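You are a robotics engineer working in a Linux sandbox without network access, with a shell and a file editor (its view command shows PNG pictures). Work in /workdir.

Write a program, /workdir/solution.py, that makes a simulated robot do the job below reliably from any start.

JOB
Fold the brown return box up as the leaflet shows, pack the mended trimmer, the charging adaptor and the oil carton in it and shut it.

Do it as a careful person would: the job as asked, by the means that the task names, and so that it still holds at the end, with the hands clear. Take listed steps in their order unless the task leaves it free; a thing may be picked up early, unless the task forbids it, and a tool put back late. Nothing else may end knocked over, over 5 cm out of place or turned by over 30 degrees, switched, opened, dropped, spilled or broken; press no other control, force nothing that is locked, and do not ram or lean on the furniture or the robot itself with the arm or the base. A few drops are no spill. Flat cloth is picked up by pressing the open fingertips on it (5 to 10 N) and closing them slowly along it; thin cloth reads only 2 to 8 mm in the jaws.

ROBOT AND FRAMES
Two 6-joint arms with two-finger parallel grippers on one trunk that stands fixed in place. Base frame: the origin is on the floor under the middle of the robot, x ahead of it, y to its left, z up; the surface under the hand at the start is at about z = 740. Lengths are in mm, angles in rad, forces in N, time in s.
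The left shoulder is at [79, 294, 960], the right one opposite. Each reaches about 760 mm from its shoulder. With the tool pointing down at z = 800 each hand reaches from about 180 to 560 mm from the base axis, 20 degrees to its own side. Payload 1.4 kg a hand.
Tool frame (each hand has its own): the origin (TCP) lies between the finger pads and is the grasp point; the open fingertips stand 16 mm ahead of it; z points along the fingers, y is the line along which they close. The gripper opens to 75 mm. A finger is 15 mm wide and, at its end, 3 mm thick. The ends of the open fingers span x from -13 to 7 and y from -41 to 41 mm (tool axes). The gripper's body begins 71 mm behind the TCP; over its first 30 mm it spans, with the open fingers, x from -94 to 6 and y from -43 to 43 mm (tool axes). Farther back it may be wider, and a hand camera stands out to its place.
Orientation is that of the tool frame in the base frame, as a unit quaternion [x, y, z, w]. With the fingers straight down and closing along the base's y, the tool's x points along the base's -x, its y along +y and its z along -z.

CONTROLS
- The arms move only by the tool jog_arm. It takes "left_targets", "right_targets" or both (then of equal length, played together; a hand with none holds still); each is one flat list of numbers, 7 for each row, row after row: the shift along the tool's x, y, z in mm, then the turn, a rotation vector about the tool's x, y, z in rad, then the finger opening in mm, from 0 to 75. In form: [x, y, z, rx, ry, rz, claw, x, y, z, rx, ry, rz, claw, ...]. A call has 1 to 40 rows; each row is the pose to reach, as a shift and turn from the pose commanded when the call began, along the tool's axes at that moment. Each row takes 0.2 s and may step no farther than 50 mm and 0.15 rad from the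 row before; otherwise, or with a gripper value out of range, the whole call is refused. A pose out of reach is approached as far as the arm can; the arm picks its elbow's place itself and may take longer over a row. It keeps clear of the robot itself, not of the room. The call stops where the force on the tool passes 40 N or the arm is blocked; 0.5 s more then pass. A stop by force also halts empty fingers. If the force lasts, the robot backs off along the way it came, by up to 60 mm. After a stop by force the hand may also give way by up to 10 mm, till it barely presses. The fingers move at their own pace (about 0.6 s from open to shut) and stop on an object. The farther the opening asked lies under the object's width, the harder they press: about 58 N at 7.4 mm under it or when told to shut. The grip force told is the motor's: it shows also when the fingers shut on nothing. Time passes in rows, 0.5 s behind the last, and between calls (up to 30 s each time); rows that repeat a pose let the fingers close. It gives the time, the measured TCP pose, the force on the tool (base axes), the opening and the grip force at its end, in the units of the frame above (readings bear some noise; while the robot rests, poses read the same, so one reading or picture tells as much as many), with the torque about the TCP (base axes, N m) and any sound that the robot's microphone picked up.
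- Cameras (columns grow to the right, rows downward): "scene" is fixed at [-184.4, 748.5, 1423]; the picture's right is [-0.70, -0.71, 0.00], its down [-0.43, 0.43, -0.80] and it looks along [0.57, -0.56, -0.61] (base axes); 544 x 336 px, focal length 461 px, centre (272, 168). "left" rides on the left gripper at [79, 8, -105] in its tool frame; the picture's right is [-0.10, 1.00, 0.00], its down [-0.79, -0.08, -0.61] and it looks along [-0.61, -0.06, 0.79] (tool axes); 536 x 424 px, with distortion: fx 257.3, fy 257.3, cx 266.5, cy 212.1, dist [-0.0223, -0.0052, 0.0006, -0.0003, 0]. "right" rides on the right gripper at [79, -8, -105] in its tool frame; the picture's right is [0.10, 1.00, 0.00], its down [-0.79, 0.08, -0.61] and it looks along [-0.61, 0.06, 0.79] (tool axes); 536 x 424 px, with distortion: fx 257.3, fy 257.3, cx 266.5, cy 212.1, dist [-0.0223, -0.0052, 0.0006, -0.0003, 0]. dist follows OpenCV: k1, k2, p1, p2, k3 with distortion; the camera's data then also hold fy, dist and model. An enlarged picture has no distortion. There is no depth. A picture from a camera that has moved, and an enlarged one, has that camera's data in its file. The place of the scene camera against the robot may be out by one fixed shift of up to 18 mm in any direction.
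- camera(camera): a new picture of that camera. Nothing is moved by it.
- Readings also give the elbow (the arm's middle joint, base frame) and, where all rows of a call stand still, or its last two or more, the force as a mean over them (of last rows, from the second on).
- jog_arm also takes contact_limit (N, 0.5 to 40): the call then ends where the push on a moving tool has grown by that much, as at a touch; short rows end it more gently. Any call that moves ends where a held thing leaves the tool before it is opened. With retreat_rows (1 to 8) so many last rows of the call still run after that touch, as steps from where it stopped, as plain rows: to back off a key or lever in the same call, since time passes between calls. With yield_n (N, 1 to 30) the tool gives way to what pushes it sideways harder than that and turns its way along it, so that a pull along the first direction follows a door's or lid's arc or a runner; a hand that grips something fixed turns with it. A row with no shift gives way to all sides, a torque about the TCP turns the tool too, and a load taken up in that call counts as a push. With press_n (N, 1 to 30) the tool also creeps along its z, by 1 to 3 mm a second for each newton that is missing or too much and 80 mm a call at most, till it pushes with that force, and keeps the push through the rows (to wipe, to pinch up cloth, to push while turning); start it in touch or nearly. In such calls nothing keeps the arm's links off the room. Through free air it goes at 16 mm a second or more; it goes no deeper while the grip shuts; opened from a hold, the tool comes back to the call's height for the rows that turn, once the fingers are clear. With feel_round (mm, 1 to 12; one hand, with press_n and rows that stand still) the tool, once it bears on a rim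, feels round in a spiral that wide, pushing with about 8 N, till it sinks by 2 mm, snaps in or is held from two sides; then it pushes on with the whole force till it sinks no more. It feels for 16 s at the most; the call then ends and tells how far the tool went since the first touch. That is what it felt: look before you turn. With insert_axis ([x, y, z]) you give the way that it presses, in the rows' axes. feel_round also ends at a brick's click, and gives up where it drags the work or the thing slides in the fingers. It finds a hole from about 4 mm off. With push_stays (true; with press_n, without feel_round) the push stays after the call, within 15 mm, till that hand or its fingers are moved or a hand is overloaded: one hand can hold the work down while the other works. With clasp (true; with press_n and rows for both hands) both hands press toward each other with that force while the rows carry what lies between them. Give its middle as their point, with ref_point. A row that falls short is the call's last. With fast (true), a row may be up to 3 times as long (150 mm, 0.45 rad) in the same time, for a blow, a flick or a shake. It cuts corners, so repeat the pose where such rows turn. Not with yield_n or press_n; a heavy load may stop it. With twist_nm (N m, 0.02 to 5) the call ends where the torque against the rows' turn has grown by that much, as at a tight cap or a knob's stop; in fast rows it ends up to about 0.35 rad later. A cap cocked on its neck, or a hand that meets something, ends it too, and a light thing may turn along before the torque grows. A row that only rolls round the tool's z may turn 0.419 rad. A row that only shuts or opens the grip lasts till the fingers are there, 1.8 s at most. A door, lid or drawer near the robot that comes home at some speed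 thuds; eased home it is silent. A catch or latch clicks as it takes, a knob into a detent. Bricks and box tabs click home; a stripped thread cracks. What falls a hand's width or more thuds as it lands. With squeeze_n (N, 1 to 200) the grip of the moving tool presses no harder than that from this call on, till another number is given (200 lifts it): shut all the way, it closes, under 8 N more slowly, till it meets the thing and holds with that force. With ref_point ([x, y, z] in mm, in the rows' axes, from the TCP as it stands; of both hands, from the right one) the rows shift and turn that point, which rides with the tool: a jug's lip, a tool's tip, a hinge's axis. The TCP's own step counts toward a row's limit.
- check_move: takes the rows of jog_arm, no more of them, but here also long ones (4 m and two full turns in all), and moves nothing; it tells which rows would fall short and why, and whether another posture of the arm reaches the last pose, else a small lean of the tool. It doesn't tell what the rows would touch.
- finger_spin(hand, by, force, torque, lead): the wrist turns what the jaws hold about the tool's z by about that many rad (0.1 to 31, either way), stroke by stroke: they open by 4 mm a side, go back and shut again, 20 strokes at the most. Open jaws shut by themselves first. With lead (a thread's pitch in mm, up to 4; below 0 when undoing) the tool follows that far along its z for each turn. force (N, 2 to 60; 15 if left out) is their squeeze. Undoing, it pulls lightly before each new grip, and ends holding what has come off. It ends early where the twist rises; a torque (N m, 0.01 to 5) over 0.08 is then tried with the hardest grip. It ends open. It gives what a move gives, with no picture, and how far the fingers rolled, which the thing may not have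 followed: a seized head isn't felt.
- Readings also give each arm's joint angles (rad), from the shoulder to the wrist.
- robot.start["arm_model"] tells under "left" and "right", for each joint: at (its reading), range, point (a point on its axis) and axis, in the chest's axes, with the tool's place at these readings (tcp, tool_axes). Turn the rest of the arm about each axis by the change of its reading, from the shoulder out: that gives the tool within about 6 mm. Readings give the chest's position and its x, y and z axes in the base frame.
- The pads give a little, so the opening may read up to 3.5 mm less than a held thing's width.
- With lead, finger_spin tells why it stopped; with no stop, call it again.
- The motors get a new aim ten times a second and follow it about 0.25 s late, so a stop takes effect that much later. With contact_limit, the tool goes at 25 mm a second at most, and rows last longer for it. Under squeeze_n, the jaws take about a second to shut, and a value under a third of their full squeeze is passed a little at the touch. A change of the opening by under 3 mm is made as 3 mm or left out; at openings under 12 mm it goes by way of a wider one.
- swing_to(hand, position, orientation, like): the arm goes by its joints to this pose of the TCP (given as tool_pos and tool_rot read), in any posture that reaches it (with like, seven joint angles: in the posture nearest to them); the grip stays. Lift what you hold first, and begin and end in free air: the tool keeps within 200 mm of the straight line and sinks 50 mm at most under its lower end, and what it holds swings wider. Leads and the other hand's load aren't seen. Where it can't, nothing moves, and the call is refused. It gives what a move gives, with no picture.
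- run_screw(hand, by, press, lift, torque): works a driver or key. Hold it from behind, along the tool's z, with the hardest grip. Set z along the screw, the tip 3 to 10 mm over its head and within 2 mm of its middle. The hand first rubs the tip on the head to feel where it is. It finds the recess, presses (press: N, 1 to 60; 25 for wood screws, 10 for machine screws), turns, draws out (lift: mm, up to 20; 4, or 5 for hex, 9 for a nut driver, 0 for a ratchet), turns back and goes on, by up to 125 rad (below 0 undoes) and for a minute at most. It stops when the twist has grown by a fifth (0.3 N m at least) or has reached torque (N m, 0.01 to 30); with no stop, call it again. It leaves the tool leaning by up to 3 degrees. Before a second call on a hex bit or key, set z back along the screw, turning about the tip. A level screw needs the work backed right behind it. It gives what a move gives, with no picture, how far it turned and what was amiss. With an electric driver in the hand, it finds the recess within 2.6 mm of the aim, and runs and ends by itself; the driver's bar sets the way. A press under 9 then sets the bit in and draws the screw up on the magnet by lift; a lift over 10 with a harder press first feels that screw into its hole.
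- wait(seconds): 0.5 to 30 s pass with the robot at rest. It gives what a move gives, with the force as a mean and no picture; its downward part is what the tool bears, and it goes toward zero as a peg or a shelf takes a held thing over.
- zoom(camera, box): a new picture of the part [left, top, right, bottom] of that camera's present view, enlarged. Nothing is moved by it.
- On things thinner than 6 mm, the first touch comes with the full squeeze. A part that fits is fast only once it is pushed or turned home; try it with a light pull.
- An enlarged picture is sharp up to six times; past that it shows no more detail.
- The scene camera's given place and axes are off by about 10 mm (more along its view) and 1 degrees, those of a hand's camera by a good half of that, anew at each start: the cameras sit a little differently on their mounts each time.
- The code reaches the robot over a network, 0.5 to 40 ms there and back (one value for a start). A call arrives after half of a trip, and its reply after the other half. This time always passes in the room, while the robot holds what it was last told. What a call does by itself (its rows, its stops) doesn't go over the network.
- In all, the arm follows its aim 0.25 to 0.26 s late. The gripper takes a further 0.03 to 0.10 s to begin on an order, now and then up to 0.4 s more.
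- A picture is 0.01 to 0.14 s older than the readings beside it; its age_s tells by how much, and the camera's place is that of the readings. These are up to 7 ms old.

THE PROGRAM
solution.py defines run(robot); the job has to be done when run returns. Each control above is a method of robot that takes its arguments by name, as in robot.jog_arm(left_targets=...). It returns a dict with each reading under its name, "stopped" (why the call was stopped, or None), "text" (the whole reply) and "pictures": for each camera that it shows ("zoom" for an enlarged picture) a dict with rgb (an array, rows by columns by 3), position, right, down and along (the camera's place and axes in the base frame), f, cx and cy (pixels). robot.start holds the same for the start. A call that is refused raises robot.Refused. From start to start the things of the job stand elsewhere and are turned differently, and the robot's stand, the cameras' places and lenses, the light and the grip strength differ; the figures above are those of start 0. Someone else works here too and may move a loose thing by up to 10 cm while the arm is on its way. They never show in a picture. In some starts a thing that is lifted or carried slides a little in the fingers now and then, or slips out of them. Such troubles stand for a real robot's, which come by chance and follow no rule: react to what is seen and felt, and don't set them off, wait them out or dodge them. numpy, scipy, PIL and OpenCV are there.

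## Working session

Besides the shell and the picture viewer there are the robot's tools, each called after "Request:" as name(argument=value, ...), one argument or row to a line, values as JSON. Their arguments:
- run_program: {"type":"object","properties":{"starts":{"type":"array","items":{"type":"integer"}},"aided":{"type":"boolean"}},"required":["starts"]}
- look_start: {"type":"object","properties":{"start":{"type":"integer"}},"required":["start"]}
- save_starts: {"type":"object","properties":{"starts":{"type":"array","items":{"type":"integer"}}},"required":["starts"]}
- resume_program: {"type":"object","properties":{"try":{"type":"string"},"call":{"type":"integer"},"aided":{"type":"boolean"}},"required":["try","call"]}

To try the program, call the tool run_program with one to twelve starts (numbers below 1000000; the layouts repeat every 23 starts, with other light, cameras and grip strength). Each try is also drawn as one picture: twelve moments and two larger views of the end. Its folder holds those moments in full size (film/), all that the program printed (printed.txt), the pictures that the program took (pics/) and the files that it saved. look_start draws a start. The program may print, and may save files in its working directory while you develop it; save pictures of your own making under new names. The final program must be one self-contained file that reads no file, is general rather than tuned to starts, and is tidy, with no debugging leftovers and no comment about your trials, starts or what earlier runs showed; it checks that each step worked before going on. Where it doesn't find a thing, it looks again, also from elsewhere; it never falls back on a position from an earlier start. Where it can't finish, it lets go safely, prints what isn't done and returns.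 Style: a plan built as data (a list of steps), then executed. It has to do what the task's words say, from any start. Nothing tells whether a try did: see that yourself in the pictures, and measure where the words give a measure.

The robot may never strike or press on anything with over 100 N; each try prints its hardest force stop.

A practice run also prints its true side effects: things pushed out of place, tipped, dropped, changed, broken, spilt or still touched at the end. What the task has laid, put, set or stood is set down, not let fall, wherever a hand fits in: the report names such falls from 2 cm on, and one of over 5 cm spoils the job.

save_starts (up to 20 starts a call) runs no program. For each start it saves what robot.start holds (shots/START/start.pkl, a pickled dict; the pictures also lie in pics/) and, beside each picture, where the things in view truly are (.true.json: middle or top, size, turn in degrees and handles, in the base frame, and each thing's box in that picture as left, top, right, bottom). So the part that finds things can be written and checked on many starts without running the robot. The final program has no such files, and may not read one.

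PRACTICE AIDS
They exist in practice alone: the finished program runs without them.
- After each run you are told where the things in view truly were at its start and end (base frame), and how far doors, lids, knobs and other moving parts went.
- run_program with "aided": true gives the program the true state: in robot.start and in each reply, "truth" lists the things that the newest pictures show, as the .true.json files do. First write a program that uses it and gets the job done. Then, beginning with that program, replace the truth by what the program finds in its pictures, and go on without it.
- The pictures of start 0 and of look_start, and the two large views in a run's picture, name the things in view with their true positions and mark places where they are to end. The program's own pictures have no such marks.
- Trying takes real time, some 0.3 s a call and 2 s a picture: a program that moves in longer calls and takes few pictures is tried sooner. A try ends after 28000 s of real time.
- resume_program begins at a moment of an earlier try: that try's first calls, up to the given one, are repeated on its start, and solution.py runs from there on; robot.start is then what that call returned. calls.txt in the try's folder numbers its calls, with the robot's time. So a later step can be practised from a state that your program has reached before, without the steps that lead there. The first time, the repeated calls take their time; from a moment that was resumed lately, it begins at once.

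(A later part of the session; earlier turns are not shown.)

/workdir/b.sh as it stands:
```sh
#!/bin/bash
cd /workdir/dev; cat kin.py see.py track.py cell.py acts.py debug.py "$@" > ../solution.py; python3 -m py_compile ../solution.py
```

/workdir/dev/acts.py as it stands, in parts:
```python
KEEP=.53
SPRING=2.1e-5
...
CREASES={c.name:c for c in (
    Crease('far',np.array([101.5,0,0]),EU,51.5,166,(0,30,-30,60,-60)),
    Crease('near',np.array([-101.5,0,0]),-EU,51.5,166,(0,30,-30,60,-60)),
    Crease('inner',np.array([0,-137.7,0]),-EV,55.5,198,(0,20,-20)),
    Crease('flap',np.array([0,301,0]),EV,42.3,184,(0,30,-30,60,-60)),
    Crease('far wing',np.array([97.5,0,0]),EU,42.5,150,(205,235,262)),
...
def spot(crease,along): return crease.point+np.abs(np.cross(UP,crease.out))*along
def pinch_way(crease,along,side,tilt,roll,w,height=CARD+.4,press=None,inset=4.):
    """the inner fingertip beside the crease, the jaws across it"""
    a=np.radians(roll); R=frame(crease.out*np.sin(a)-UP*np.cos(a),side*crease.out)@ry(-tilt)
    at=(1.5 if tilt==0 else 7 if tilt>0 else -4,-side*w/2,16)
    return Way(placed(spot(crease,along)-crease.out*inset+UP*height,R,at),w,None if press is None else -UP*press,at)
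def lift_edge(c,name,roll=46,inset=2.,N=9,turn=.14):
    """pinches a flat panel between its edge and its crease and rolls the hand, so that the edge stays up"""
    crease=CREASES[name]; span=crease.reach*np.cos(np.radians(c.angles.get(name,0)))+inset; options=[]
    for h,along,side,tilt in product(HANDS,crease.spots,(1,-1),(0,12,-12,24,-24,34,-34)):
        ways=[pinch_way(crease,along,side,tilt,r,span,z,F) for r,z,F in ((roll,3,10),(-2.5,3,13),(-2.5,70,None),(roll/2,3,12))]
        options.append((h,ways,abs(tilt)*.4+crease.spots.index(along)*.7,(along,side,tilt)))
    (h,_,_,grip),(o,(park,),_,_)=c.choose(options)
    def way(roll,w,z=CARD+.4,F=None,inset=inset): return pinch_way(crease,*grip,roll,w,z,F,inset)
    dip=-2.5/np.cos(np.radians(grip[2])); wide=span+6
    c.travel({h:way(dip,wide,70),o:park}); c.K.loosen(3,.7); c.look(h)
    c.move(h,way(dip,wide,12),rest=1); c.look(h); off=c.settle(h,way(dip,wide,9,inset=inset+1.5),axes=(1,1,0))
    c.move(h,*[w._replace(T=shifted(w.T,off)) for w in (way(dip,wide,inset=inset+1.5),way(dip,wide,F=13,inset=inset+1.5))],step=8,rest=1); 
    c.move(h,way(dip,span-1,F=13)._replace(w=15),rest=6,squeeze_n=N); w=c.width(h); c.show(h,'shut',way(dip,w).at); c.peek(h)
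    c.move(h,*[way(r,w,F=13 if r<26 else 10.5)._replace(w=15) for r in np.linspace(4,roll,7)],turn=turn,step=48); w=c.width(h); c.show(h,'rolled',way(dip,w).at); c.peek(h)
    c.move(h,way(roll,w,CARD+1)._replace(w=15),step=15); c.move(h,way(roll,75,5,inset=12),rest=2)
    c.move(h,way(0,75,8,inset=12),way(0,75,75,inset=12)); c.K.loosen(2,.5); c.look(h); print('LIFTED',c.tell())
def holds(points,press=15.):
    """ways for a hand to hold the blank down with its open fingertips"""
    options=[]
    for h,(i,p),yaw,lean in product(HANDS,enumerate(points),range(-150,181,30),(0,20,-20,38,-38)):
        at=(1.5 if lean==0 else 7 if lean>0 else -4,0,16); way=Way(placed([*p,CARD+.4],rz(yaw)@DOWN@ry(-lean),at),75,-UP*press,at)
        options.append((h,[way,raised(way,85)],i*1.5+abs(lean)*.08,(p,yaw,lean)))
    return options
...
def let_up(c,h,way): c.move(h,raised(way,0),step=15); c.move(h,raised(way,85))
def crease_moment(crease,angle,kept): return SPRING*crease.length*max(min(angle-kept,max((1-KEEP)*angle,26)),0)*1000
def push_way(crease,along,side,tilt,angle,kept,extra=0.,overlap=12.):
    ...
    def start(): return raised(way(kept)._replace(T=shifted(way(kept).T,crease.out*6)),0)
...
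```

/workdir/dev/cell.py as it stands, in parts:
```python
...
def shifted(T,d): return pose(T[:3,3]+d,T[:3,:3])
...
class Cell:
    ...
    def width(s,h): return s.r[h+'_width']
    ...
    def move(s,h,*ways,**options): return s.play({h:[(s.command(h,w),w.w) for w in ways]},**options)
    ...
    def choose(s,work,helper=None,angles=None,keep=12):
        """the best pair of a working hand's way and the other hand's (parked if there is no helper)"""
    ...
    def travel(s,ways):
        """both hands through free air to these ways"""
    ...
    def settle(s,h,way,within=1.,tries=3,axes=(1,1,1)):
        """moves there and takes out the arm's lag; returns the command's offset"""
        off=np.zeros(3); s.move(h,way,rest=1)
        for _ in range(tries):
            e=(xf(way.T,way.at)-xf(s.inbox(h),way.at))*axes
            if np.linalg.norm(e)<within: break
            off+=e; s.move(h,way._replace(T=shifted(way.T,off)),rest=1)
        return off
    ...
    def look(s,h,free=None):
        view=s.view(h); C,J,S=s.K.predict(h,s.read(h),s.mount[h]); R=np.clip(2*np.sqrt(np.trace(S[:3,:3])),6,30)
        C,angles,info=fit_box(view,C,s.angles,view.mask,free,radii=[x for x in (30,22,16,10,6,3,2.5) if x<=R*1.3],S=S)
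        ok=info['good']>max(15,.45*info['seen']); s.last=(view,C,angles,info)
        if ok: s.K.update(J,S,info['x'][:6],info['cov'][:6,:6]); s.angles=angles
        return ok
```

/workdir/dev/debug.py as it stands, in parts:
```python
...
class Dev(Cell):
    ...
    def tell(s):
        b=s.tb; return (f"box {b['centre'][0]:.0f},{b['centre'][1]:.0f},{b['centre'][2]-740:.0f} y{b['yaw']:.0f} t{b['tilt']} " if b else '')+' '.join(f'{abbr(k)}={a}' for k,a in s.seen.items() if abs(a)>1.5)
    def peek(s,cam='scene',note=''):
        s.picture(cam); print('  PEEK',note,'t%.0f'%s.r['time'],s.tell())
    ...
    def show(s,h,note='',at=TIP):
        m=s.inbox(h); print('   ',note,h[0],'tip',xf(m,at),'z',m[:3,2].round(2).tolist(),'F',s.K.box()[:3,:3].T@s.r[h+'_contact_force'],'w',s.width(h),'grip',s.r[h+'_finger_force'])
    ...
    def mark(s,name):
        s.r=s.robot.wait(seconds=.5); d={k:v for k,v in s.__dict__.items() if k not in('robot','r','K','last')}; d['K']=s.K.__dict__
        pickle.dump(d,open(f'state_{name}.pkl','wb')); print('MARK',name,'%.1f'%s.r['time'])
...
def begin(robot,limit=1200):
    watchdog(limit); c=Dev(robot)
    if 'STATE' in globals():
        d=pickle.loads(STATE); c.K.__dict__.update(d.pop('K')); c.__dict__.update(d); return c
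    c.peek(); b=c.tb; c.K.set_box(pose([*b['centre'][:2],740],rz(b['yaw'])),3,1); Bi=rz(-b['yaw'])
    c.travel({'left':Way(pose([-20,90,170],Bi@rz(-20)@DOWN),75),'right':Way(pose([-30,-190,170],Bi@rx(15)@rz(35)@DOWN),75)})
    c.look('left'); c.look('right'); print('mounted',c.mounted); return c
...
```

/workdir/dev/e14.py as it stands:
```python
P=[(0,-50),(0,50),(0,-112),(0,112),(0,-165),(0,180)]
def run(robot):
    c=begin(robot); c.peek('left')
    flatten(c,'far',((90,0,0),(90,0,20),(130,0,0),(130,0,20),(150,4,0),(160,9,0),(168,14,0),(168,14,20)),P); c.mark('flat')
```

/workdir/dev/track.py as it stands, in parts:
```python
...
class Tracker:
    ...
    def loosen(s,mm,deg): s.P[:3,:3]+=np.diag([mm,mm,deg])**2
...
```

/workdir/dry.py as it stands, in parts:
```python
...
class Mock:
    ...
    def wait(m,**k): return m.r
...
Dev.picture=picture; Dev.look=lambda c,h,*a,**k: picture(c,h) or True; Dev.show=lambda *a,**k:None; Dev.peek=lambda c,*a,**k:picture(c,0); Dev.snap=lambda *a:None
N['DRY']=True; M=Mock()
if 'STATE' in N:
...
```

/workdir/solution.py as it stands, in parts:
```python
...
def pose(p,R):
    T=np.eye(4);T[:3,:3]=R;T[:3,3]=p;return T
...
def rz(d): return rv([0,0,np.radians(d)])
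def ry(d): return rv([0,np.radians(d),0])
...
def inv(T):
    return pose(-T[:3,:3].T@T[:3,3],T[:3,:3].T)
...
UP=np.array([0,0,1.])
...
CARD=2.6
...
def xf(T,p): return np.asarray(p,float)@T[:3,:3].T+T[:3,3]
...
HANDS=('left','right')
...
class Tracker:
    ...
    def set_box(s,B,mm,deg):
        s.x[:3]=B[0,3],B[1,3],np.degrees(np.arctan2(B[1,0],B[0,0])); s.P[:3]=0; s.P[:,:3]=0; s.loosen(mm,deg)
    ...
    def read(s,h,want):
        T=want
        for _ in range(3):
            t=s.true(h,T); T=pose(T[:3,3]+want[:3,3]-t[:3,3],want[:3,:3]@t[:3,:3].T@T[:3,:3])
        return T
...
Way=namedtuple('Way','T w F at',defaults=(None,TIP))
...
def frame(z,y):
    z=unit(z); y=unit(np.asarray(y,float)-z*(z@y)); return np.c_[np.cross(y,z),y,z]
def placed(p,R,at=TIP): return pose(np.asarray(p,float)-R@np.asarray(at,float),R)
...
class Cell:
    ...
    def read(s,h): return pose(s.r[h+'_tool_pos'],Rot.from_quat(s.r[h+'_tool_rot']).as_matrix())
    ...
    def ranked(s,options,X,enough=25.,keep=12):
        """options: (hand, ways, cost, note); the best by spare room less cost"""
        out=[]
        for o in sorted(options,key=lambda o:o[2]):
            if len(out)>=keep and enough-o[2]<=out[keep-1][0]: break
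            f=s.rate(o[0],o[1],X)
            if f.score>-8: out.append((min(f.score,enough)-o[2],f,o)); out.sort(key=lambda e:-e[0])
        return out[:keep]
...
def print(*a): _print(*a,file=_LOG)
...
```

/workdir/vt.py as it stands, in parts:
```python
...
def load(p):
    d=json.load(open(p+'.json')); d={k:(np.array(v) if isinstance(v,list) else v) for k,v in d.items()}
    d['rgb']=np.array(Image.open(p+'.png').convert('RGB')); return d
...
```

```bash
cd /workdir; cat >> dev/acts.py <<'EOF'
def clamp_way(crease,along,side,tilt,angle,depth=30.,w=0,press=None):
    """the jaws on the faces of a panel that stands at this angle"""
    a=np.radians(angle); radial=crease.out*np.cos(a)+UP*np.sin(a); R=frame(-radial,side*(crease.out*np.sin(a)-UP*np.cos(a)))@ry(-tilt)
    hinge=spot(crease,along)+UP*CARD/2; T=placed(hinge+radial*depth,R)
    return Way(T,w,None if press is None else -UP*press,xf(inv(T),hinge))
EOF
./b.sh e14.py; cat > t9.py <<'EOF'
import os,pickle,sys; os.chdir('/workdir/tmp'); exec(open('/workdir/solution.py').read()); print=_print
from multiprocessing import Pool
class R: start=pickle.load(open('/workdir/shots/9/start.pkl','rb'))
def job(a):
    x,y,yaw=a; c=Cell(R); c.K.set_box(pose([x,y,740],rz(yaw)),1,1); out=[]
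    for n in ('near','far','near wing','far wing','flap'):
        cr=CREASES[n]; X=np.zeros((0,3)); res=[]
        for kind in (0,1):
            if kind: opts=[(h,[clamp_way(cr,al,sd,t,a,cr.reach-19,0,3) for a in (145,90)],0,0) for h,al,sd,t in product(HANDS,cr.spots[-2:],(1,-1),(0,15,-15,28,-28,38,-38))]
            else: opts=[(h,[pinch_way(cr,al,sd,t,r,cr.reach+3,3,15) for r in (-2.5,33)],0,0) for h,al,sd,t in product(HANDS,cr.spots[-2:],(1,-1),(0,12,-12,24,-24))]
            r=c.ranked(opts,X,enough=9,keep=1); res.append(r[0][0] if r else -9)
        out.append(min(res))
    return a,out
with Pool(8) as p: res=dict(p.map(job,list(product((340,380,420,460),(-150,-75,0,75,150,225),(-20,0,20,40)))))
print('cols yaw -20,0,20,40; near far nw fw flap')
for x in (340,380,420,460):
    for y in (-150,-75,0,75,150,225): print(x,'%4d'%y,'   '.join(''.join('%d'%min(v,9) if v>=0 else '.' for v in res[x,y,w]) for w in (-20,0,20,40)))
EOF
nproc; time timeout 500 python3 t9.py
```

```text
2
cols yaw -20,0,20,40; near far nw fw flap
340 -150 99..6   .9.61   .9...   .9...
340  -75 89.66   .9.66   49...   49...
340    0 19.66   .9.46   19..6   99...
340   75 49.66   .9..6   89..6   99...
340  150 .9.66   .9.66   99..6   99...
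340  225 .9.66   .9066   99..6   99..6
380 -150 99..4   .9.64   49.64   49..5
380  -75 99..6   .9.66   99.64   99...
380    0 99..6   .9.66   99.36   99..6
380   75 99.66   .9.66   99..6   99..6
380  150 49.66   .9.66   99..6   99..6
380  225 49.46   .9.66   49..6   99..6
420 -150 49..4   .9.64   42.65   99.06
420  -75 49..6   .9.66   4946.   99.0.
420    0 49..6   .9.66   49466   99.0.
420   75 49..6   .9.66   49466   99.06
420  150 42.66   .9.66   49.66   99..6
420  225 .9..6   .9.66   .9.66   99..6
460 -150 .9..4   ...1.   ..466   49664
460  -75 49..6   ...34   4.46.   99663
460    0 49..6   ...06   49466   9966.
460   75 4...6   ....6   49.66   99664
460  150 ....6   ...26   .9.66   99666
460  225 ....4   ...36   .9.66   49666
real	0m20.764s
user	0m40.454s
sys	0m0.152s
```

```bash
cd /workdir; python3 - <<'EOF'
s=open('dev/acts.py').read()
head=s[:s.index("def lift_edge(")]; hold=s[s.index("def holds("):s.index("def crease_moment(")]
new='''def press_force(roll): return float(np.interp(roll,(25,46),(17,10.5)))
class Pinch:
    """one hand astride a crease whose neighbour lies on the table"""
    def __init__(s,c,name,roll=44.):
        s.c,s.name,s.crease=c,name,CREASES[name]; crease=s.crease; options=[]
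        for h,along,side,tilt,most in product(HANDS,crease.spots,(1,-1),(0,12,-12,24,-24,34,-34),(roll,roll-9)):
            ways=[pinch_way(crease,along,side,tilt,r,w,z,F,a) for r,w,z,F,a in ((most,4,3,press_force(most),3),(most,crease.reach,3,press_force(most),3),(-2.5,crease.reach+10,3,17,3),(-2.5,75,75,None,15),(30,40,3,15,48))]
            options.append((h,ways,abs(tilt)*.5+crease.spots.index(along)*.7+(roll-most)*1.5,(along,side,tilt,most)))
        (s.h,_,_,(*s.grip,s.most)),(o,(park,),_,_)=c.choose(options,angles={name:0})
        s.dip=-2.6/np.cos(np.radians(s.grip[2])); c.travel({s.h:s.way(0,75,15,75),o:park}); s.survey()
    def way(s,roll,w,inset,height=CARD+.4,press=None,jaws=None):
        way=pinch_way(s.crease,*s.grip,roll,w,height,press,inset); return way if jaws is None else way._replace(w=jaws)
    def angle(s): return s.c.angles.get(s.name,0.)+(s.c.angles.get('top',0.) if s.name=='inner' else 0)
    def survey(s): s.c.K.loosen(3,.7); s.c.look(s.h); print('  SET',s.name,s.angle(),s.c.tell())
    def land(s,w,inset):
        c,h=s.c,s.h; c.move(h,s.way(s.dip,w,inset,65),s.way(s.dip,w,inset,12),rest=1); c.look(h)
        off=c.settle(h,s.way(s.dip,w,inset,9),axes=(1,1,0))
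        c.move(h,*[v._replace(T=shifted(v.T,off)) for v in (s.way(s.dip,w,inset),s.way(s.dip,w,inset,press=17))],step=8,rest=1)
    def leave(s,roll,inset):
        c,h=s.c,s.h; w=c.width(h); wide=min(w+25,75)
        c.move(h,s.way(roll,w,inset,press=8,jaws=w+4),s.way(roll*.6,wide,inset,press=6),step=14,turn=.1)
        c.move(h,s.way(0,75,max(inset,15),8),s.way(0,75,15,75),rest=1); s.survey()
    def roll_up(s,dwell=2.):
        c,h=s.c,s.h; start=s.angle(); inset=3 if start<30 else 6; span=s.crease.reach*np.cos(np.radians(start))+inset
        s.land(span+(7 if start<15 else 12),inset+1.5)
        c.move(h,s.way(s.dip,span-1,inset,press=17,jaws=0),rest=7,squeeze_n=12); w=c.width(h); c.show(h,'shut',s.way(0,w,0).at)
        if w<span-8:
            inset=1.3; c.move(h,s.way(0,CARD,inset,press=8,jaws=0),rest=5,squeeze_n=40); w=c.width(h); c.show(h,'clamp',s.way(0,w,0).at)
        last=s.dip
        for roll in (14,28,s.most):
            c.move(h,*[s.way(r,w,inset,press=press_force(r)*(1 if w>8 else .5),jaws=0) for r in np.linspace(last,roll,5)[1:]],turn=.08); last=roll
            c.peek(h,'w %.1f grip %.1f'%(c.width(h),c.r[h+'_finger_force']))
            if c.width(h)<w-12 and start<25: break
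            w=c.width(h)
        else: c.robot.wait(seconds=dwell if w>8 else 3*dwell)
        s.leave(last,inset)
    def over(s,angle,inset):
        """roll and opening at which the outer finger holds the panel at this angle"""
        a=np.radians(angle)
        if angle<=120:
            roll=np.interp(angle,(80,120),(0,30)); r=np.radians(roll)
            return roll,inset*np.cos(r)+s.crease.reach*np.cos(a-r)+CARD/2
        r=inset/2+2; d=np.array([inset+r*np.cos(a)+CARD/2*np.sin(a),r*np.sin(a)-CARD/2*np.cos(a)-CARD/2])
        return np.degrees(np.arctan2(d[1],d[0])),np.hypot(*d)
    def press_over(s,peak,dwell=10.):
        c,h=s.c,s.h; start=s.angle(); inset=min(52,69-s.crease.reach*np.cos(np.radians(start))); s.land(75,inset); ways=[]
        for a in np.arange(peak,start+3,-8)[::-1]:
            roll,w=s.over(a,inset); way=s.way(roll,min(w,75),inset,press=16); ways.append(way._replace(F=way.F-s.crease.out*np.interp(a,(90,120,150),(0,1.5,0))))
        c.move(h,*ways,step=7,turn=.06,rest=2,squeeze_n=25); c.show(h,'over %.0f %.0f %.0f'%(inset,roll,w),ways[-1].at); c.peek(h); c.robot.wait(seconds=dwell); c.peek(h)
        s.leave(roll,inset)
def fold_up(c,name,wanted):
    p=Pinch(c,name)
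    for _ in range(7):
        if p.angle()>=min(wanted-3,62): break
        p.roll_up()
    peak=wanted/KEEP
    for _ in range(3):
        if p.angle()>=wanted-3: return
        p.press_over(peak); peak+=max(wanted-p.angle(),0)/KEEP*.7
'''
open('dev/acts.py','w').write(head.replace('KEEP=.53','KEEP=.59')+new+hold)
s=open('dry.py').read()
s=s.replace("N['DRY']=True;","""_leave=Pinch.leave
def leave(p,roll,inset): p.c.angles[p.name]=min(p.c.angles.get(p.name,0)+33,99); _leave(p,roll,inset)
Pinch.leave=leave
N['DRY']=True;""")
open('dry.py','w').write(s)
EOF
cat > dev/e14.py <<'EOF'
def run(robot):
    c=begin(robot)
    fold_up(c,'far',84); c.mark('far'); fold_up(c,'near',84); c.mark('sides')
EOF
./b.sh e14.py; timeout 200 python3 dry.py 9 | grep "plan\|!!\|ok\|Err"
```

```text
  plan left (0, -1, 0, 44.0) | None spare 17 1.1s
  plan left (60, -1, 0, 44.0) | None spare -1 1.9s
!!! land c.move(h,*[v._replace(T=shifted(v.T,off)) for v in (s.way(s.dip,w,inse | gap,body,margin [99.  4. 59.]
dry ok 49
```

```bash
cd /workdir; ls; ls dev; wc -l dev/*.py; cat b.sh r.sh p.sh
```

```text
__pycache__
b.sh
dev
dry.py
dv.py
p.sh
pics
r.sh
runs
shots
solution.py
start0
t1.py
t2.py
t3.py
t4.py
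t5.py
t6.py
t7.py
t8.py
t9.py
tmp
tools.py
v.sh
vt.py
_state.py
acts.py
base0.py
cell.py
debug.py
e1.py
e10.py
e11.py
e12.py
e13.py
e14.py
e15.py
e2.py
e3.py
e4.py
e5.py
e6.py
e7.py
e8.py
e9.py
fitcol.py
kin.py
prim.py
rig.py
rig2.py
see.py
track.py
     1 dev/_state.py
    84 dev/acts.py
    41 dev/base0.py
   155 dev/cell.py
    62 dev/debug.py
    16 dev/e1.py
    25 dev/e10.py
    31 dev/e11.py
    26 dev/e12.py
    18 dev/e13.py
     3 dev/e14.py
    23 dev/e15.py
    31 dev/e2.py
    28 dev/e3.py
    24 dev/e4.py
    34 dev/e5.py
    15 dev/e6.py
    26 dev/e7.py
    18 dev/e8.py
    19 dev/e9.py
    67 dev/fitcol.py
    82 dev/kin.py
    27 dev/prim.py
    81 dev/rig.py
    79 dev/rig2.py
   216 dev/see.py
    39 dev/track.py
  1271 total
#!/bin/bash
cd /workdir/dev; cat kin.py see.py track.py cell.py acts.py debug.py "$@" > ../solution.py; python3 -m py_compile ../solution.py
#!/bin/bash
# r.sh RUN MARK X.py : build with the saved state
cd /workdir; d=$(ls -d runs/$1* | head -1); f=$(find $d -name state_$2.pkl | head -1)
python3 -c "print('STATE='+repr(open('$f','rb').read()))" > dev/_state.py
./b.sh _state.py $3; echo $d; t=$(grep "MARK $2 " $d/log.txt | cut -d' ' -f3); awk -v t=$t '$4=="wait" && $2>t-0.75 && $2<t+0.2' $d/calls.txt
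#!/bin/bash
cd /workdir; d=${D:-$(ls -d runs/* | sort | tail -1)}; cut -c1-${1:-220} $d/log.txt
```

```bash
cd /workdir; cat dev/cell.py
```

```text
from collections import namedtuple
from itertools import product
EU,EV=np.eye(3)[:2]
TIP=(1.5,0,16)
Way=namedtuple('Way','T w F at',defaults=(None,TIP))
class Trouble(Exception):
    pass
def frame(z,y):
    z=unit(z); y=unit(np.asarray(y,float)-z*(z@y)); return np.c_[np.cross(y,z),y,z]
def placed(p,R,at=TIP): return pose(np.asarray(p,float)-R@np.asarray(at,float),R)
def shifted(T,d): return pose(T[:3,3]+d,T[:3,:3])
def raised(way,z): return Way(shifted(way.T,UP*z),way.w,None,way.at)
def between(A,B,t):
    d=inv(A)@B; return A@pose(d[:3,3]*t,rv(Rot.from_matrix(d[:3,:3]).as_rotvec()*t))
def panel_grid(poly,pitch=11.):
    poly=np.array(poly,float); lo,hi=poly.min(0)+.5,poly.max(0)-.5
    q=np.stack(np.meshgrid(*[np.linspace(a,b,int((b-a)/pitch)+2) for a,b in zip(lo,hi)]),-1).reshape(-1,2)
    q=q[inside(poly,q)]; return np.c_[q,np.zeros(len(q))]
GRID={n:panel_grid(p[3]) for n,p in PANELS.items()}
def card_points(angles):
    X=np.concatenate([xf(T,GRID[n]) for n,T in panel_poses(angles).items()]); return X[X[:,2]>8]
BULK=np.array([[-80,36,-86,-8,36,-86,15],[-80,-36,-86,-8,-36,-86,15],[-80,0,-86,-8,0,-86,15],[82,-10,-118,82,10,-118,22]],float)
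def bulk(T): return np.c_[xf(T,BULK[:,:3]),xf(T,BULK[:,3:6]),BULK[:,6]]
def point_gap(caps,X):
    if not len(X): return 99.
    a,d=caps[:,None,:3],caps[:,None,3:6]-caps[:,None,:3]; t=np.clip(((X-a)*d).sum(-1)/(d*d).sum(-1),0,1)
    return (np.linalg.norm(X-a-d*t[...,None],axis=-1)-caps[:,None,6]).min()
def arm_gap(a,b):
    a,b=a[...,:,None,:],b[...,None,:,:]
    return (segd(a[...,:3],a[...,3:6],b[...,:3],b[...,3:6])-a[...,6]-b[...,6]).min()
PARK={'left':[pose([290,400,930],rz(15)@DOWN),pose([200,520,960],rz(50)@DOWN)],'right':[pose([300,-290,930],DOWN),pose([200,-500,960],rz(-50)@DOWN)]}
JOINT_SIGN=np.array([1,1,1,1,-1,1])
Fit=namedtuple('Fit','score caps')
class Cell:
    def __init__(s,robot):
        s.robot=robot; s.r=robot.start; s.K=Tracker(); s.mount=dict(MOUNT); s.cast={}; s.mounted=set()
        s.cmd={h:s.read(h) for h in HANDS}; s.w={h:75. for h in HANDS}; s.angles={}; s.things=np.zeros((0,3))
    def read(s,h): return pose(s.r[h+'_tool_pos'],Rot.from_quat(s.r[h+'_tool_rot']).as_matrix())
    def true(s,h): return s.K.true(h,s.read(h))
    def inbox(s,h): return inv(s.K.box())@s.true(h)
    def width(s,h): return s.r[h+'_width']
    def command(s,h,way):
        B=s.K.box(); T=s.K.read(h,B@way.T)
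        return T if way.F is None else loaded(h,T,B[:3,:3]@way.F,way.at)
    def play(s,goals,step=40.,turn=.14,rest=0,**options):
        """goals: {hand: [(commanded pose, opening)]}"""
        rows={h:[] for h in goals}; last=dict(s.cmd)
        for k in range(max(map(len,goals.values()))):
            to={h:g[min(k,len(g)-1)] for h,g in goals.items()}; d=np.array([twist(inv(last[h])@to[h][0]) for h in to])
            n=int(max(np.linalg.norm(d[:,:3],axis=1).max()/step,np.radians(np.linalg.norm(d[:,3:],axis=1).max())/turn))+1
            for h,(T,w) in to.items():
                rows[h]+=[(between(last[h],T,(i+1)/n),w) for i in range(n)]; last[h]=T
        for h in rows: rows[h]+=rows[h][-1:]*rest
        for i in range(0,len(rows[h]),40):
            part={h:r[i:i+40] for h,r in rows.items()}
            for h in part:
                d=[(twist(inv(s.cmd[h])@T),w) for T,w in part[h]]
                options[h+'_targets']=[float(x) for t,w in d for x in (*t[:3],*np.radians(t[3:]),np.clip(w,0,75))]
            s.r=s.robot.jog_arm(**options)
            for h in part: s.cmd[h],s.w[h]=part[h][-1]
            if s.r['stopped'] or 'out of reach' in s.r['text']:
                for h in (HANDS if s.r['stopped'] else part): s.cmd[h]=s.read(h)
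                return False
        return True
    def move(s,h,*ways,**options): return s.play({h:[(s.command(h,w),w.w) for w in ways]},**options)
    def move_both(s,ways,**options): return s.play({h:[(s.command(h,w),w.w) for w in ways[h]] for h in ways},**options)
    def obstacles(s,angles=None):
        return np.r_[xf(s.K.box(),card_points({**s.angles,**(angles or {})})),s.things]
    def room(s,h,T,w,X,fingers=False):
        """the least spare room, in mm, of one arm at T (base frame), and its capsules"""
        q,reach,_=ik(h,T); caps=capsules(h,T,w); body=np.r_[caps[0 if fingers else 4:],bulk(T)]
        joints=np.degrees(np.minimum(q-LO,HI-q)[[0,1,3,4,5]].min())
        if min(joints,reach)<0: return min(joints*3,reach)-20,caps
        floor=(np.minimum(body[:,2],body[:,5])-body[:,6]).min()-TABLE
        return min(3*joints-15,reach-8,bodygap(h,T,w)-8,floor-6,point_gap(body,X)-6),caps
    def rate(s,h,ways,X):
        B=s.K.box(); score,caps=99.,[]
        for way in ways:
            T=B@way.T; r,c=s.room(h,T,way.w,X); score=min(score,r); caps.append(c)
            if score<-15: break
            if way.F is not None:
                T=loaded(h,T,B[:3,:3]@way.F,way.at); score=min(score,3*margin(h,T)-9,bodygap(h,T,way.w)-4); caps.append(capsules(h,T,way.w))
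        return Fit(score,np.array(caps))
    def ranked(s,options,X,enough=25.,keep=12):
        """options: (hand, ways, cost, note); the best by spare room less cost"""
        out=[]
        for o in sorted(options,key=lambda o:o[2]):
            if len(out)>=keep and enough-o[2]<=out[keep-1][0]: break
            f=s.rate(o[0],o[1],X)
            if f.score>-8: out.append((min(f.score,enough)-o[2],f,o)); out.sort(key=lambda e:-e[0])
        return out[:keep]
    def parks(s,h): return [(h,[Way(inv(s.K.box())@T,75)],3.*i,None) for i,T in enumerate(PARK[h])]
    def choose(s,work,helper=None,angles=None,keep=12):
        """the best pair of a working hand's way and the other hand's (parked if there is no helper)"""
        X=s.obstacles(angles); best=(-99,None,None); work=s.ranked(work,X,keep=keep)
        other={h:s.ranked([o for o in helper if o[0]==h] if helper else s.parks(h),X,keep=5*keep) for h in {OTHER[o[0]] for _,_,o in work}}
        for value,f,o in work:
            for value2,f2,o2 in other[OTHER[o[0]]]:
                if min(f.score,f2.score,25)-o[2]-o2[2]<=best[0]: continue
                room=min(f.score,f2.score,arm_gap(f.caps[:,None],f2.caps[None])-10,25)
                if room>-8 and room-o[2]-o2[2]>best[0]: best=(room-o[2]-o2[2],o,o2); s.spare=room
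        if best[1] is None: raise Trouble('the arms do not reach there')
        return best[1:]
    def swing(s,h,A,B,lift,n=10):
        dq=np.degrees(ik(h,B)[0]-ik(h,A)[0])*JOINT_SIGN; out=[]
        for t in np.arange(1,n+1)/n:
            T=bend(h,A,dq*t); z=A[2,3]*(1-t)+B[2,3]*t+lift*min(1,3*t,3*(1-t))
            out.append(shifted(T,UP*max(z-T[2,3],0)))
        return out[:-1]+[B]
    def travel(s,ways):
        """both hands through free air to these ways"""
        X=s.obstacles(); goal={h:s.command(h,w) for h,w in ways.items()}; a={h:s.cmd[h] for h in HANDS}; b={**a,**goal}; best=(-1e9,None)
        stages=[[b]]+[[{**a,h:b[h]},b] for h in HANDS]
        for h in HANDS:
            o=OTHER[h]; stages+=[[{**a,h:P},{h:P,o:b[o]},b] for P in PARK[h]]
        for lift,via in product((0,60,120),stages):
            path={h:[] for h in HANDS}
            for p,q in zip([a]+via,via):
                far=max(np.abs(ik(h,p[h])[0]-ik(h,q[h])[0]).max() for h in HANDS); n=int(far/.11)+2
                for h in HANDS: path[h]+=s.swing(h,p[h],q[h],lift*(p[h] is not q[h]),n)
            rooms=[]
            for L,R in zip(path['left'],path['right']):
                (r1,c1),(r2,c2)=[s.room(h,T,75,X,True) for h,T in zip(HANDS,(L,R))]; rooms.append((r1,r2,arm_gap(c1,c2)-10))
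            rooms=np.array(rooms); spare=(rooms-np.minimum(np.minimum(rooms[0],rooms[-1])-3,8)).min()
            if spare>best[0]: best=(spare,path)
            if spare>=0: break
        if best[0]<-12: raise Trouble('no free way for the arms')
        return s.play({h:[(T,ways[h].w if h in ways else s.w[h]) for T in best[1][h]] for h in HANDS},step=45,rest=1)
    def settle(s,h,way,within=1.,tries=3,axes=(1,1,1)):
        """moves there and takes out the arm's lag; returns the command's offset"""
        off=np.zeros(3); s.move(h,way,rest=1)
        for _ in range(tries):
            e=(xf(way.T,way.at)-xf(s.inbox(h),way.at))*axes
            if np.linalg.norm(e)<within: break
            off+=e; s.move(h,way._replace(T=shifted(way.T,off)),rest=1)
        return off
    def picture(s,h): return s.robot.camera(camera=h)['pictures'][h]
    def hidden(s,h,view):
        m=hull_mask(view,[xf(inv(s.mount[h]),c) for c in hand_hulls(s.width(h))],5)
        o=OTHER[h]; T=inv(s.true(h)@s.mount[h]); To=s.true(o); hulls=[xf(T@To,c) for c in hand_hulls(s.width(o))]
        cube=np.array(list(product((-.8,.8),repeat=3)))
        hulls+=[xf(T,np.r_[c[:3]+cube*c[6],c[3:6]+cube*c[6]]) for c in capsules(o,To,s.width(o))[6:]]
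        return m|hull_mask(view,hulls,10)
    def view(s,h):
        view=View(s.picture(h),s.cast.get(h)); s.cast.setdefault(h,view.cast)
        if h not in s.mounted and s.width(h)>70:
            M,quality,_=fit_mount(view,MOUNT[h],75)
            if quality>.85: s.mount[h]=M; s.mounted.add(h)
        view.mask=s.hidden(h,view); return view
    def look(s,h,free=None):
        view=s.view(h); C,J,S=s.K.predict(h,s.read(h),s.mount[h]); R=np.clip(2*np.sqrt(np.trace(S[:3,:3])),6,30)
        C,angles,info=fit_box(view,C,s.angles,view.mask,free,radii=[x for x in (30,22,16,10,6,3,2.5) if x<=R*1.3],S=S)
        ok=info['good']>max(15,.45*info['seen']); s.last=(view,C,angles,info)
        if ok: s.K.update(J,S,info['x'][:6],info['cov'][:6,:6]); s.angles=angles
        return ok
```

```bash
cd /workdir; cat dev/acts.py; cat dev/debug.py; cat dev/e14.py 2>/dev/null || cat e14.py
```

```text
KEEP=.59
SPRING=2.1e-5
Crease=namedtuple('Crease','name point out reach length spots')
CREASES={c.name:c for c in (
    Crease('far',np.array([101.5,0,0]),EU,51.5,166,(0,30,-30,60,-60)),
    Crease('near',np.array([-101.5,0,0]),-EU,51.5,166,(0,30,-30,60,-60)),
    Crease('inner',np.array([0,-137.7,0]),-EV,55.5,198,(0,20,-20)),
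    Crease('flap',np.array([0,301,0]),EV,42.3,184,(0,30,-30,60,-60)),
    Crease('far wing',np.array([97.5,0,0]),EU,42.5,150,(205,235,262)),
    Crease('near wing',np.array([-97.5,0,0]),-EU,42.5,150,(205,235,262)))}
def spot(crease,along): return crease.point+np.abs(np.cross(UP,crease.out))*along
def pinch_way(crease,along,side,tilt,roll,w,height=CARD+.4,press=None,inset=4.):
    """the inner fingertip beside the crease, the jaws across it"""
    a=np.radians(roll); R=frame(crease.out*np.sin(a)-UP*np.cos(a),side*crease.out)@ry(-tilt)
    at=(1.5 if tilt==0 else 7 if tilt>0 else -4,-side*w/2,16)
    return Way(placed(spot(crease,along)-crease.out*inset+UP*height,R,at),w,None if press is None else -UP*press,at)
def press_force(roll): return float(np.interp(roll,(25,46),(17,10.5)))
class Pinch:
    """one hand astride a crease whose neighbour lies on the table"""
    def __init__(s,c,name,roll=44.):
        s.c,s.name,s.crease=c,name,CREASES[name]; crease=s.crease; options=[]
        for h,along,side,tilt,most in product(HANDS,crease.spots,(1,-1),(0,12,-12,24,-24,34,-34),(roll,roll-9)):
            ways=[pinch_way(crease,along,side,tilt,r,w,z,F,a) for r,w,z,F,a in ((most,4,3,press_force(most),3),(most,crease.reach,3,press_force(most),3),(-2.5,crease.reach+10,3,17,3),(-2.5,75,75,None,15),(30,40,3,15,48))]
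            options.append((h,ways,abs(tilt)*.5+crease.spots.index(along)*.7+(roll-most)*1.5,(along,side,tilt,most)))
        (s.h,_,_,(*s.grip,s.most)),(o,(park,),_,_)=c.choose(options,angles={name:0})
        s.dip=-2.6/np.cos(np.radians(s.grip[2])); c.travel({s.h:s.way(0,75,15,75),o:park}); s.survey()
    def way(s,roll,w,inset,height=CARD+.4,press=None,jaws=None):
        way=pinch_way(s.crease,*s.grip,roll,w,height,press,inset); return way if jaws is None else way._replace(w=jaws)
    def angle(s): return s.c.angles.get(s.name,0.)+(s.c.angles.get('top',0.) if s.name=='inner' else 0)
    def survey(s): s.c.K.loosen(3,.7); s.c.look(s.h); print('  SET',s.name,s.angle(),s.c.tell())
    def land(s,w,inset):
        c,h=s.c,s.h; c.move(h,s.way(s.dip,w,inset,65),s.way(s.dip,w,inset,12),rest=1); c.look(h)
        off=c.settle(h,s.way(s.dip,w,inset,9),axes=(1,1,0))
        c.move(h,*[v._replace(T=shifted(v.T,off)) for v in (s.way(s.dip,w,inset),s.way(s.dip,w,inset,press=17))],step=8,rest=1)
    def leave(s,roll,inset):
        c,h=s.c,s.h; w=c.width(h); wide=min(w+25,75)
        c.move(h,s.way(roll,w,inset,press=8,jaws=w+4),s.way(roll*.6,wide,inset,press=6),step=14,turn=.1)
        c.move(h,s.way(0,75,max(inset,15),8),s.way(0,75,15,75),rest=1); s.survey()
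    def roll_up(s,dwell=2.):
        c,h=s.c,s.h; start=s.angle(); inset=3 if start<30 else 6; span=s.crease.reach*np.cos(np.radians(start))+inset
        s.land(span+(7 if start<15 else 12),inset+1.5)
        c.move(h,s.way(s.dip,span-1,inset,press=17,jaws=0),rest=7,squeeze_n=12); w=c.width(h); c.show(h,'shut',s.way(0,w,0).at)
        if w<span-8:
            inset=1.3; c.move(h,s.way(0,CARD,inset,press=8,jaws=0),rest=5,squeeze_n=40); w=c.width(h); c.show(h,'clamp',s.way(0,w,0).at)
        last=s.dip
        for roll in (14,28,s.most):
            c.move(h,*[s.way(r,w,inset,press=press_force(r)*(1 if w>8 else .5),jaws=0) for r in np.linspace(last,roll,5)[1:]],turn=.08); last=roll
            c.peek(h,'w %.1f grip %.1f'%(c.width(h),c.r[h+'_finger_force']))
            if c.width(h)<w-12 and start<25: break
            w=c.width(h)
        else: c.robot.wait(seconds=dwell if w>8 else 3*dwell)
        s.leave(last,inset)
    def over(s,angle,inset):
        """roll and opening at which the outer finger holds the panel at this angle"""
        a=np.radians(angle)
        if angle<=120:
            roll=np.interp(angle,(80,120),(0,30)); r=np.radians(roll)
            return roll,inset*np.cos(r)+s.crease.reach*np.cos(a-r)+CARD/2
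        r=inset/2+2; d=np.array([inset+r*np.cos(a)+CARD/2*np.sin(a),r*np.sin(a)-CARD/2*np.cos(a)-CARD/2])
        return np.degrees(np.arctan2(d[1],d[0])),np.hypot(*d)
    def press_over(s,peak,dwell=10.):
        c,h=s.c,s.h; start=s.angle(); inset=min(52,69-s.crease.reach*np.cos(np.radians(start))); s.land(75,inset); ways=[]
        for a in np.arange(peak,start+3,-8)[::-1]:
            roll,w=s.over(a,inset); way=s.way(roll,min(w,75),inset,press=16); ways.append(way._replace(F=way.F-s.crease.out*np.interp(a,(90,120,150),(0,1.5,0))))
        c.move(h,*ways,step=7,turn=.06,rest=2,squeeze_n=25); c.show(h,'over %.0f %.0f %.0f'%(inset,roll,w),ways[-1].at); c.peek(h); c.robot.wait(seconds=dwell); c.peek(h)
        s.leave(roll,inset)
def fold_up(c,name,wanted):
    p=Pinch(c,name)
    for _ in range(7):
        if p.angle()>=min(wanted-3,62): break
        p.roll_up()
    peak=wanted/KEEP
    for _ in range(3):
        if p.angle()>=wanted-3: return
        p.press_over(peak); peak+=max(wanted-p.angle(),0)/KEEP*.7
def holds(points,press=15.):
    """ways for a hand to hold the blank down with its open fingertips"""
    options=[]
    for h,(i,p),yaw,lean in product(HANDS,enumerate(points),range(-150,181,30),(0,20,-20,38,-38)):
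        at=(1.5 if lean==0 else 7 if lean>0 else -4,0,16); way=Way(placed([*p,CARD+.4],rz(yaw)@DOWN@ry(-lean),at),75,-UP*press,at)
        options.append((h,[way,raised(way,85)],i*1.5+abs(lean)*.08,(p,yaw,lean)))
    return options
def hold_down(c,h,way): c.move(h,raised(way,8),step=30); c.move(h,raised(way,0),way,step=8,rest=1)
def let_up(c,h,way): c.move(h,raised(way,0),step=15); c.move(h,raised(way,85))
import pickle,threading,os,_thread,sys,time
from PIL import Image
_LOG=open('log.txt','w',buffering=1); _print=print
def print(*a): _print(*a,file=_LOG)
np.set_printoptions(precision=1,suppress=True,linewidth=200)
def watchdog(sec):
    def bark(): print('WATCHDOG'); _thread.interrupt_main()
    for t in (threading.Timer(sec,bark),threading.Timer(sec+20,lambda:os._exit(1))): t.daemon=True; t.start()
SHORT={'left side':'near','right side':'far','left front ear':'near front ear','right front ear':'far front ear','left back ear':'near back ear','right back ear':'far back ear',
       'front wall':'front','wall top':'top','inner wall':'inner','back wall':'back','lid':'lid','lid flap':'flap','left lid wing':'near wing','right lid wing':'far wing'}
def abbr(k): return ''.join(w[0] for w in k.split()) if ' ' in k else k
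USE_TRUTH=True
class Dev(Cell):
    tb=None; verbose=False; npic=0
    def picture(s,h):
        r=s.robot.camera(camera=h); s.truth(r); s.npic+=1; return r['pictures'][h]
    def truth(s,r):
        s.seen={}
        if 'truth' not in r: return
        t=r['truth']; t=t['things'] if isinstance(t,dict) else t
        s.T={x['name'].replace('brown return box','').strip():x for x in t}
        s.seen={SHORT.get(k,k):x['now'] for k,x in s.T.items() if 'now' in x}; s.tb=s.T.get('',s.tb)
        if USE_TRUTH: s.angles.update(s.seen)
    def tell(s):
        b=s.tb; return (f"box {b['centre'][0]:.0f},{b['centre'][1]:.0f},{b['centre'][2]-740:.0f} y{b['yaw']:.0f} t{b['tilt']} " if b else '')+' '.join(f'{abbr(k)}={a}' for k,a in s.seen.items() if abs(a)>1.5)
    def peek(s,cam='scene',note=''):
        s.picture(cam); print('  PEEK',note,'t%.0f'%s.r['time'],s.tell())
    def look(s,h,free=None):
        ok=Cell.look(s,h,free); i=s.last[3]
        if s.verbose or not ok: print('  look',h[0],'ok' if ok else 'BAD',i['good'],i['seen'],'est',s.K.x[:3],'|',s.tell())
        return ok
    def play(s,goals,**k):
        ok=Cell.play(s,goals,**k); bad=[l for l in s.r['text'].split('\n') if 'ound' in l or 'lick' in l or 'hud' in l or 'reach' in l]
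        if not ok or bad: print('  STOP' if not ok else '  NOTE','t%.0f'%s.r['time'],s.r['stopped'],bad)
        return ok
    def show(s,h,note='',at=TIP):
        m=s.inbox(h); print('   ',note,h[0],'tip',xf(m,at),'z',m[:3,2].round(2).tolist(),'F',s.K.box()[:3,:3].T@s.r[h+'_contact_force'],'w',s.width(h),'grip',s.r[h+'_finger_force'])
    def choose(s,*a,**k):
        t=time.time(); o=Cell.choose(s,*a,**k); print('  plan',o[0][0],o[0][3],'|',o[1][3],'spare %.0f'%s.spare,'%.1fs'%(time.time()-t)); return o
    def mark(s,name):
        s.r=s.robot.wait(seconds=.5); d={k:v for k,v in s.__dict__.items() if k not in('robot','r','K','last')}; d['K']=s.K.__dict__
        pickle.dump(d,open(f'state_{name}.pkl','wb')); print('MARK',name,'%.1f'%s.r['time'])
    def snap(s,name):
        view,C,angles,info=s.last; Image.fromarray(draw(view,C,angles,view.mask,info,1)).save(f'fit_{name}.png')
def begin(robot,limit=1200):
    watchdog(limit); c=Dev(robot)
    if 'STATE' in globals():
        d=pickle.loads(STATE); c.K.__dict__.update(d.pop('K')); c.__dict__.update(d); return c
    c.peek(); b=c.tb; c.K.set_box(pose([*b['centre'][:2],740],rz(b['yaw'])),3,1); Bi=rz(-b['yaw'])
    c.travel({'left':Way(pose([-20,90,170],Bi@rz(-20)@DOWN),75),'right':Way(pose([-30,-190,170],Bi@rx(15)@rz(35)@DOWN),75)})
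    c.look('left'); c.look('right'); print('mounted',c.mounted); return c
def draw(view,C,angles,mask=None,info=None,sc=2):
    im=np.clip(view.rgb*130/np.percentile(view.lum,85),0,255).astype(np.uint8); im=cv2.resize(im,None,fx=sc,fy=sc,interpolation=cv2.INTER_CUBIC)
    if mask is not None:
        cs,_=cv2.findContours(cv2.resize(mask,None,fx=sc,fy=sc),cv2.RETR_LIST,cv2.CHAIN_APPROX_NONE); cv2.drawContours(im,cs,-1,(80,80,255),1)
    X,T=edge_points(angles,np.zeros(len(EDGES))); side=np.sign(((C[:3,3]-X)*T[:,:3,2]).sum(1)); X,_=edge_points(angles,side)
    c=xf(inv(C),X); vis=(c[:,2]>20)&~hits(panel_poses(angles),C[:3,3],X,EDGES[:,0]); p=view.project(c[vis])
    for a in p[view.within(p,0)]: cv2.circle(im,tuple(np.round((a+.5)*sc-.5).astype(int)),1,(0,255,255),-1)
    if info and 'pts' in info:
        for a,w,r in zip(*info['pts']):
            if w<=0 or abs(r)>1.2: cv2.circle(im,tuple(np.round((a+.5)*sc-.5).astype(int)),1,(255,0,0),-1)
    return im
def run(robot):
    c=begin(robot)
    fold_up(c,'far',84); c.mark('far'); fold_up(c,'near',84); c.mark('sides')
```

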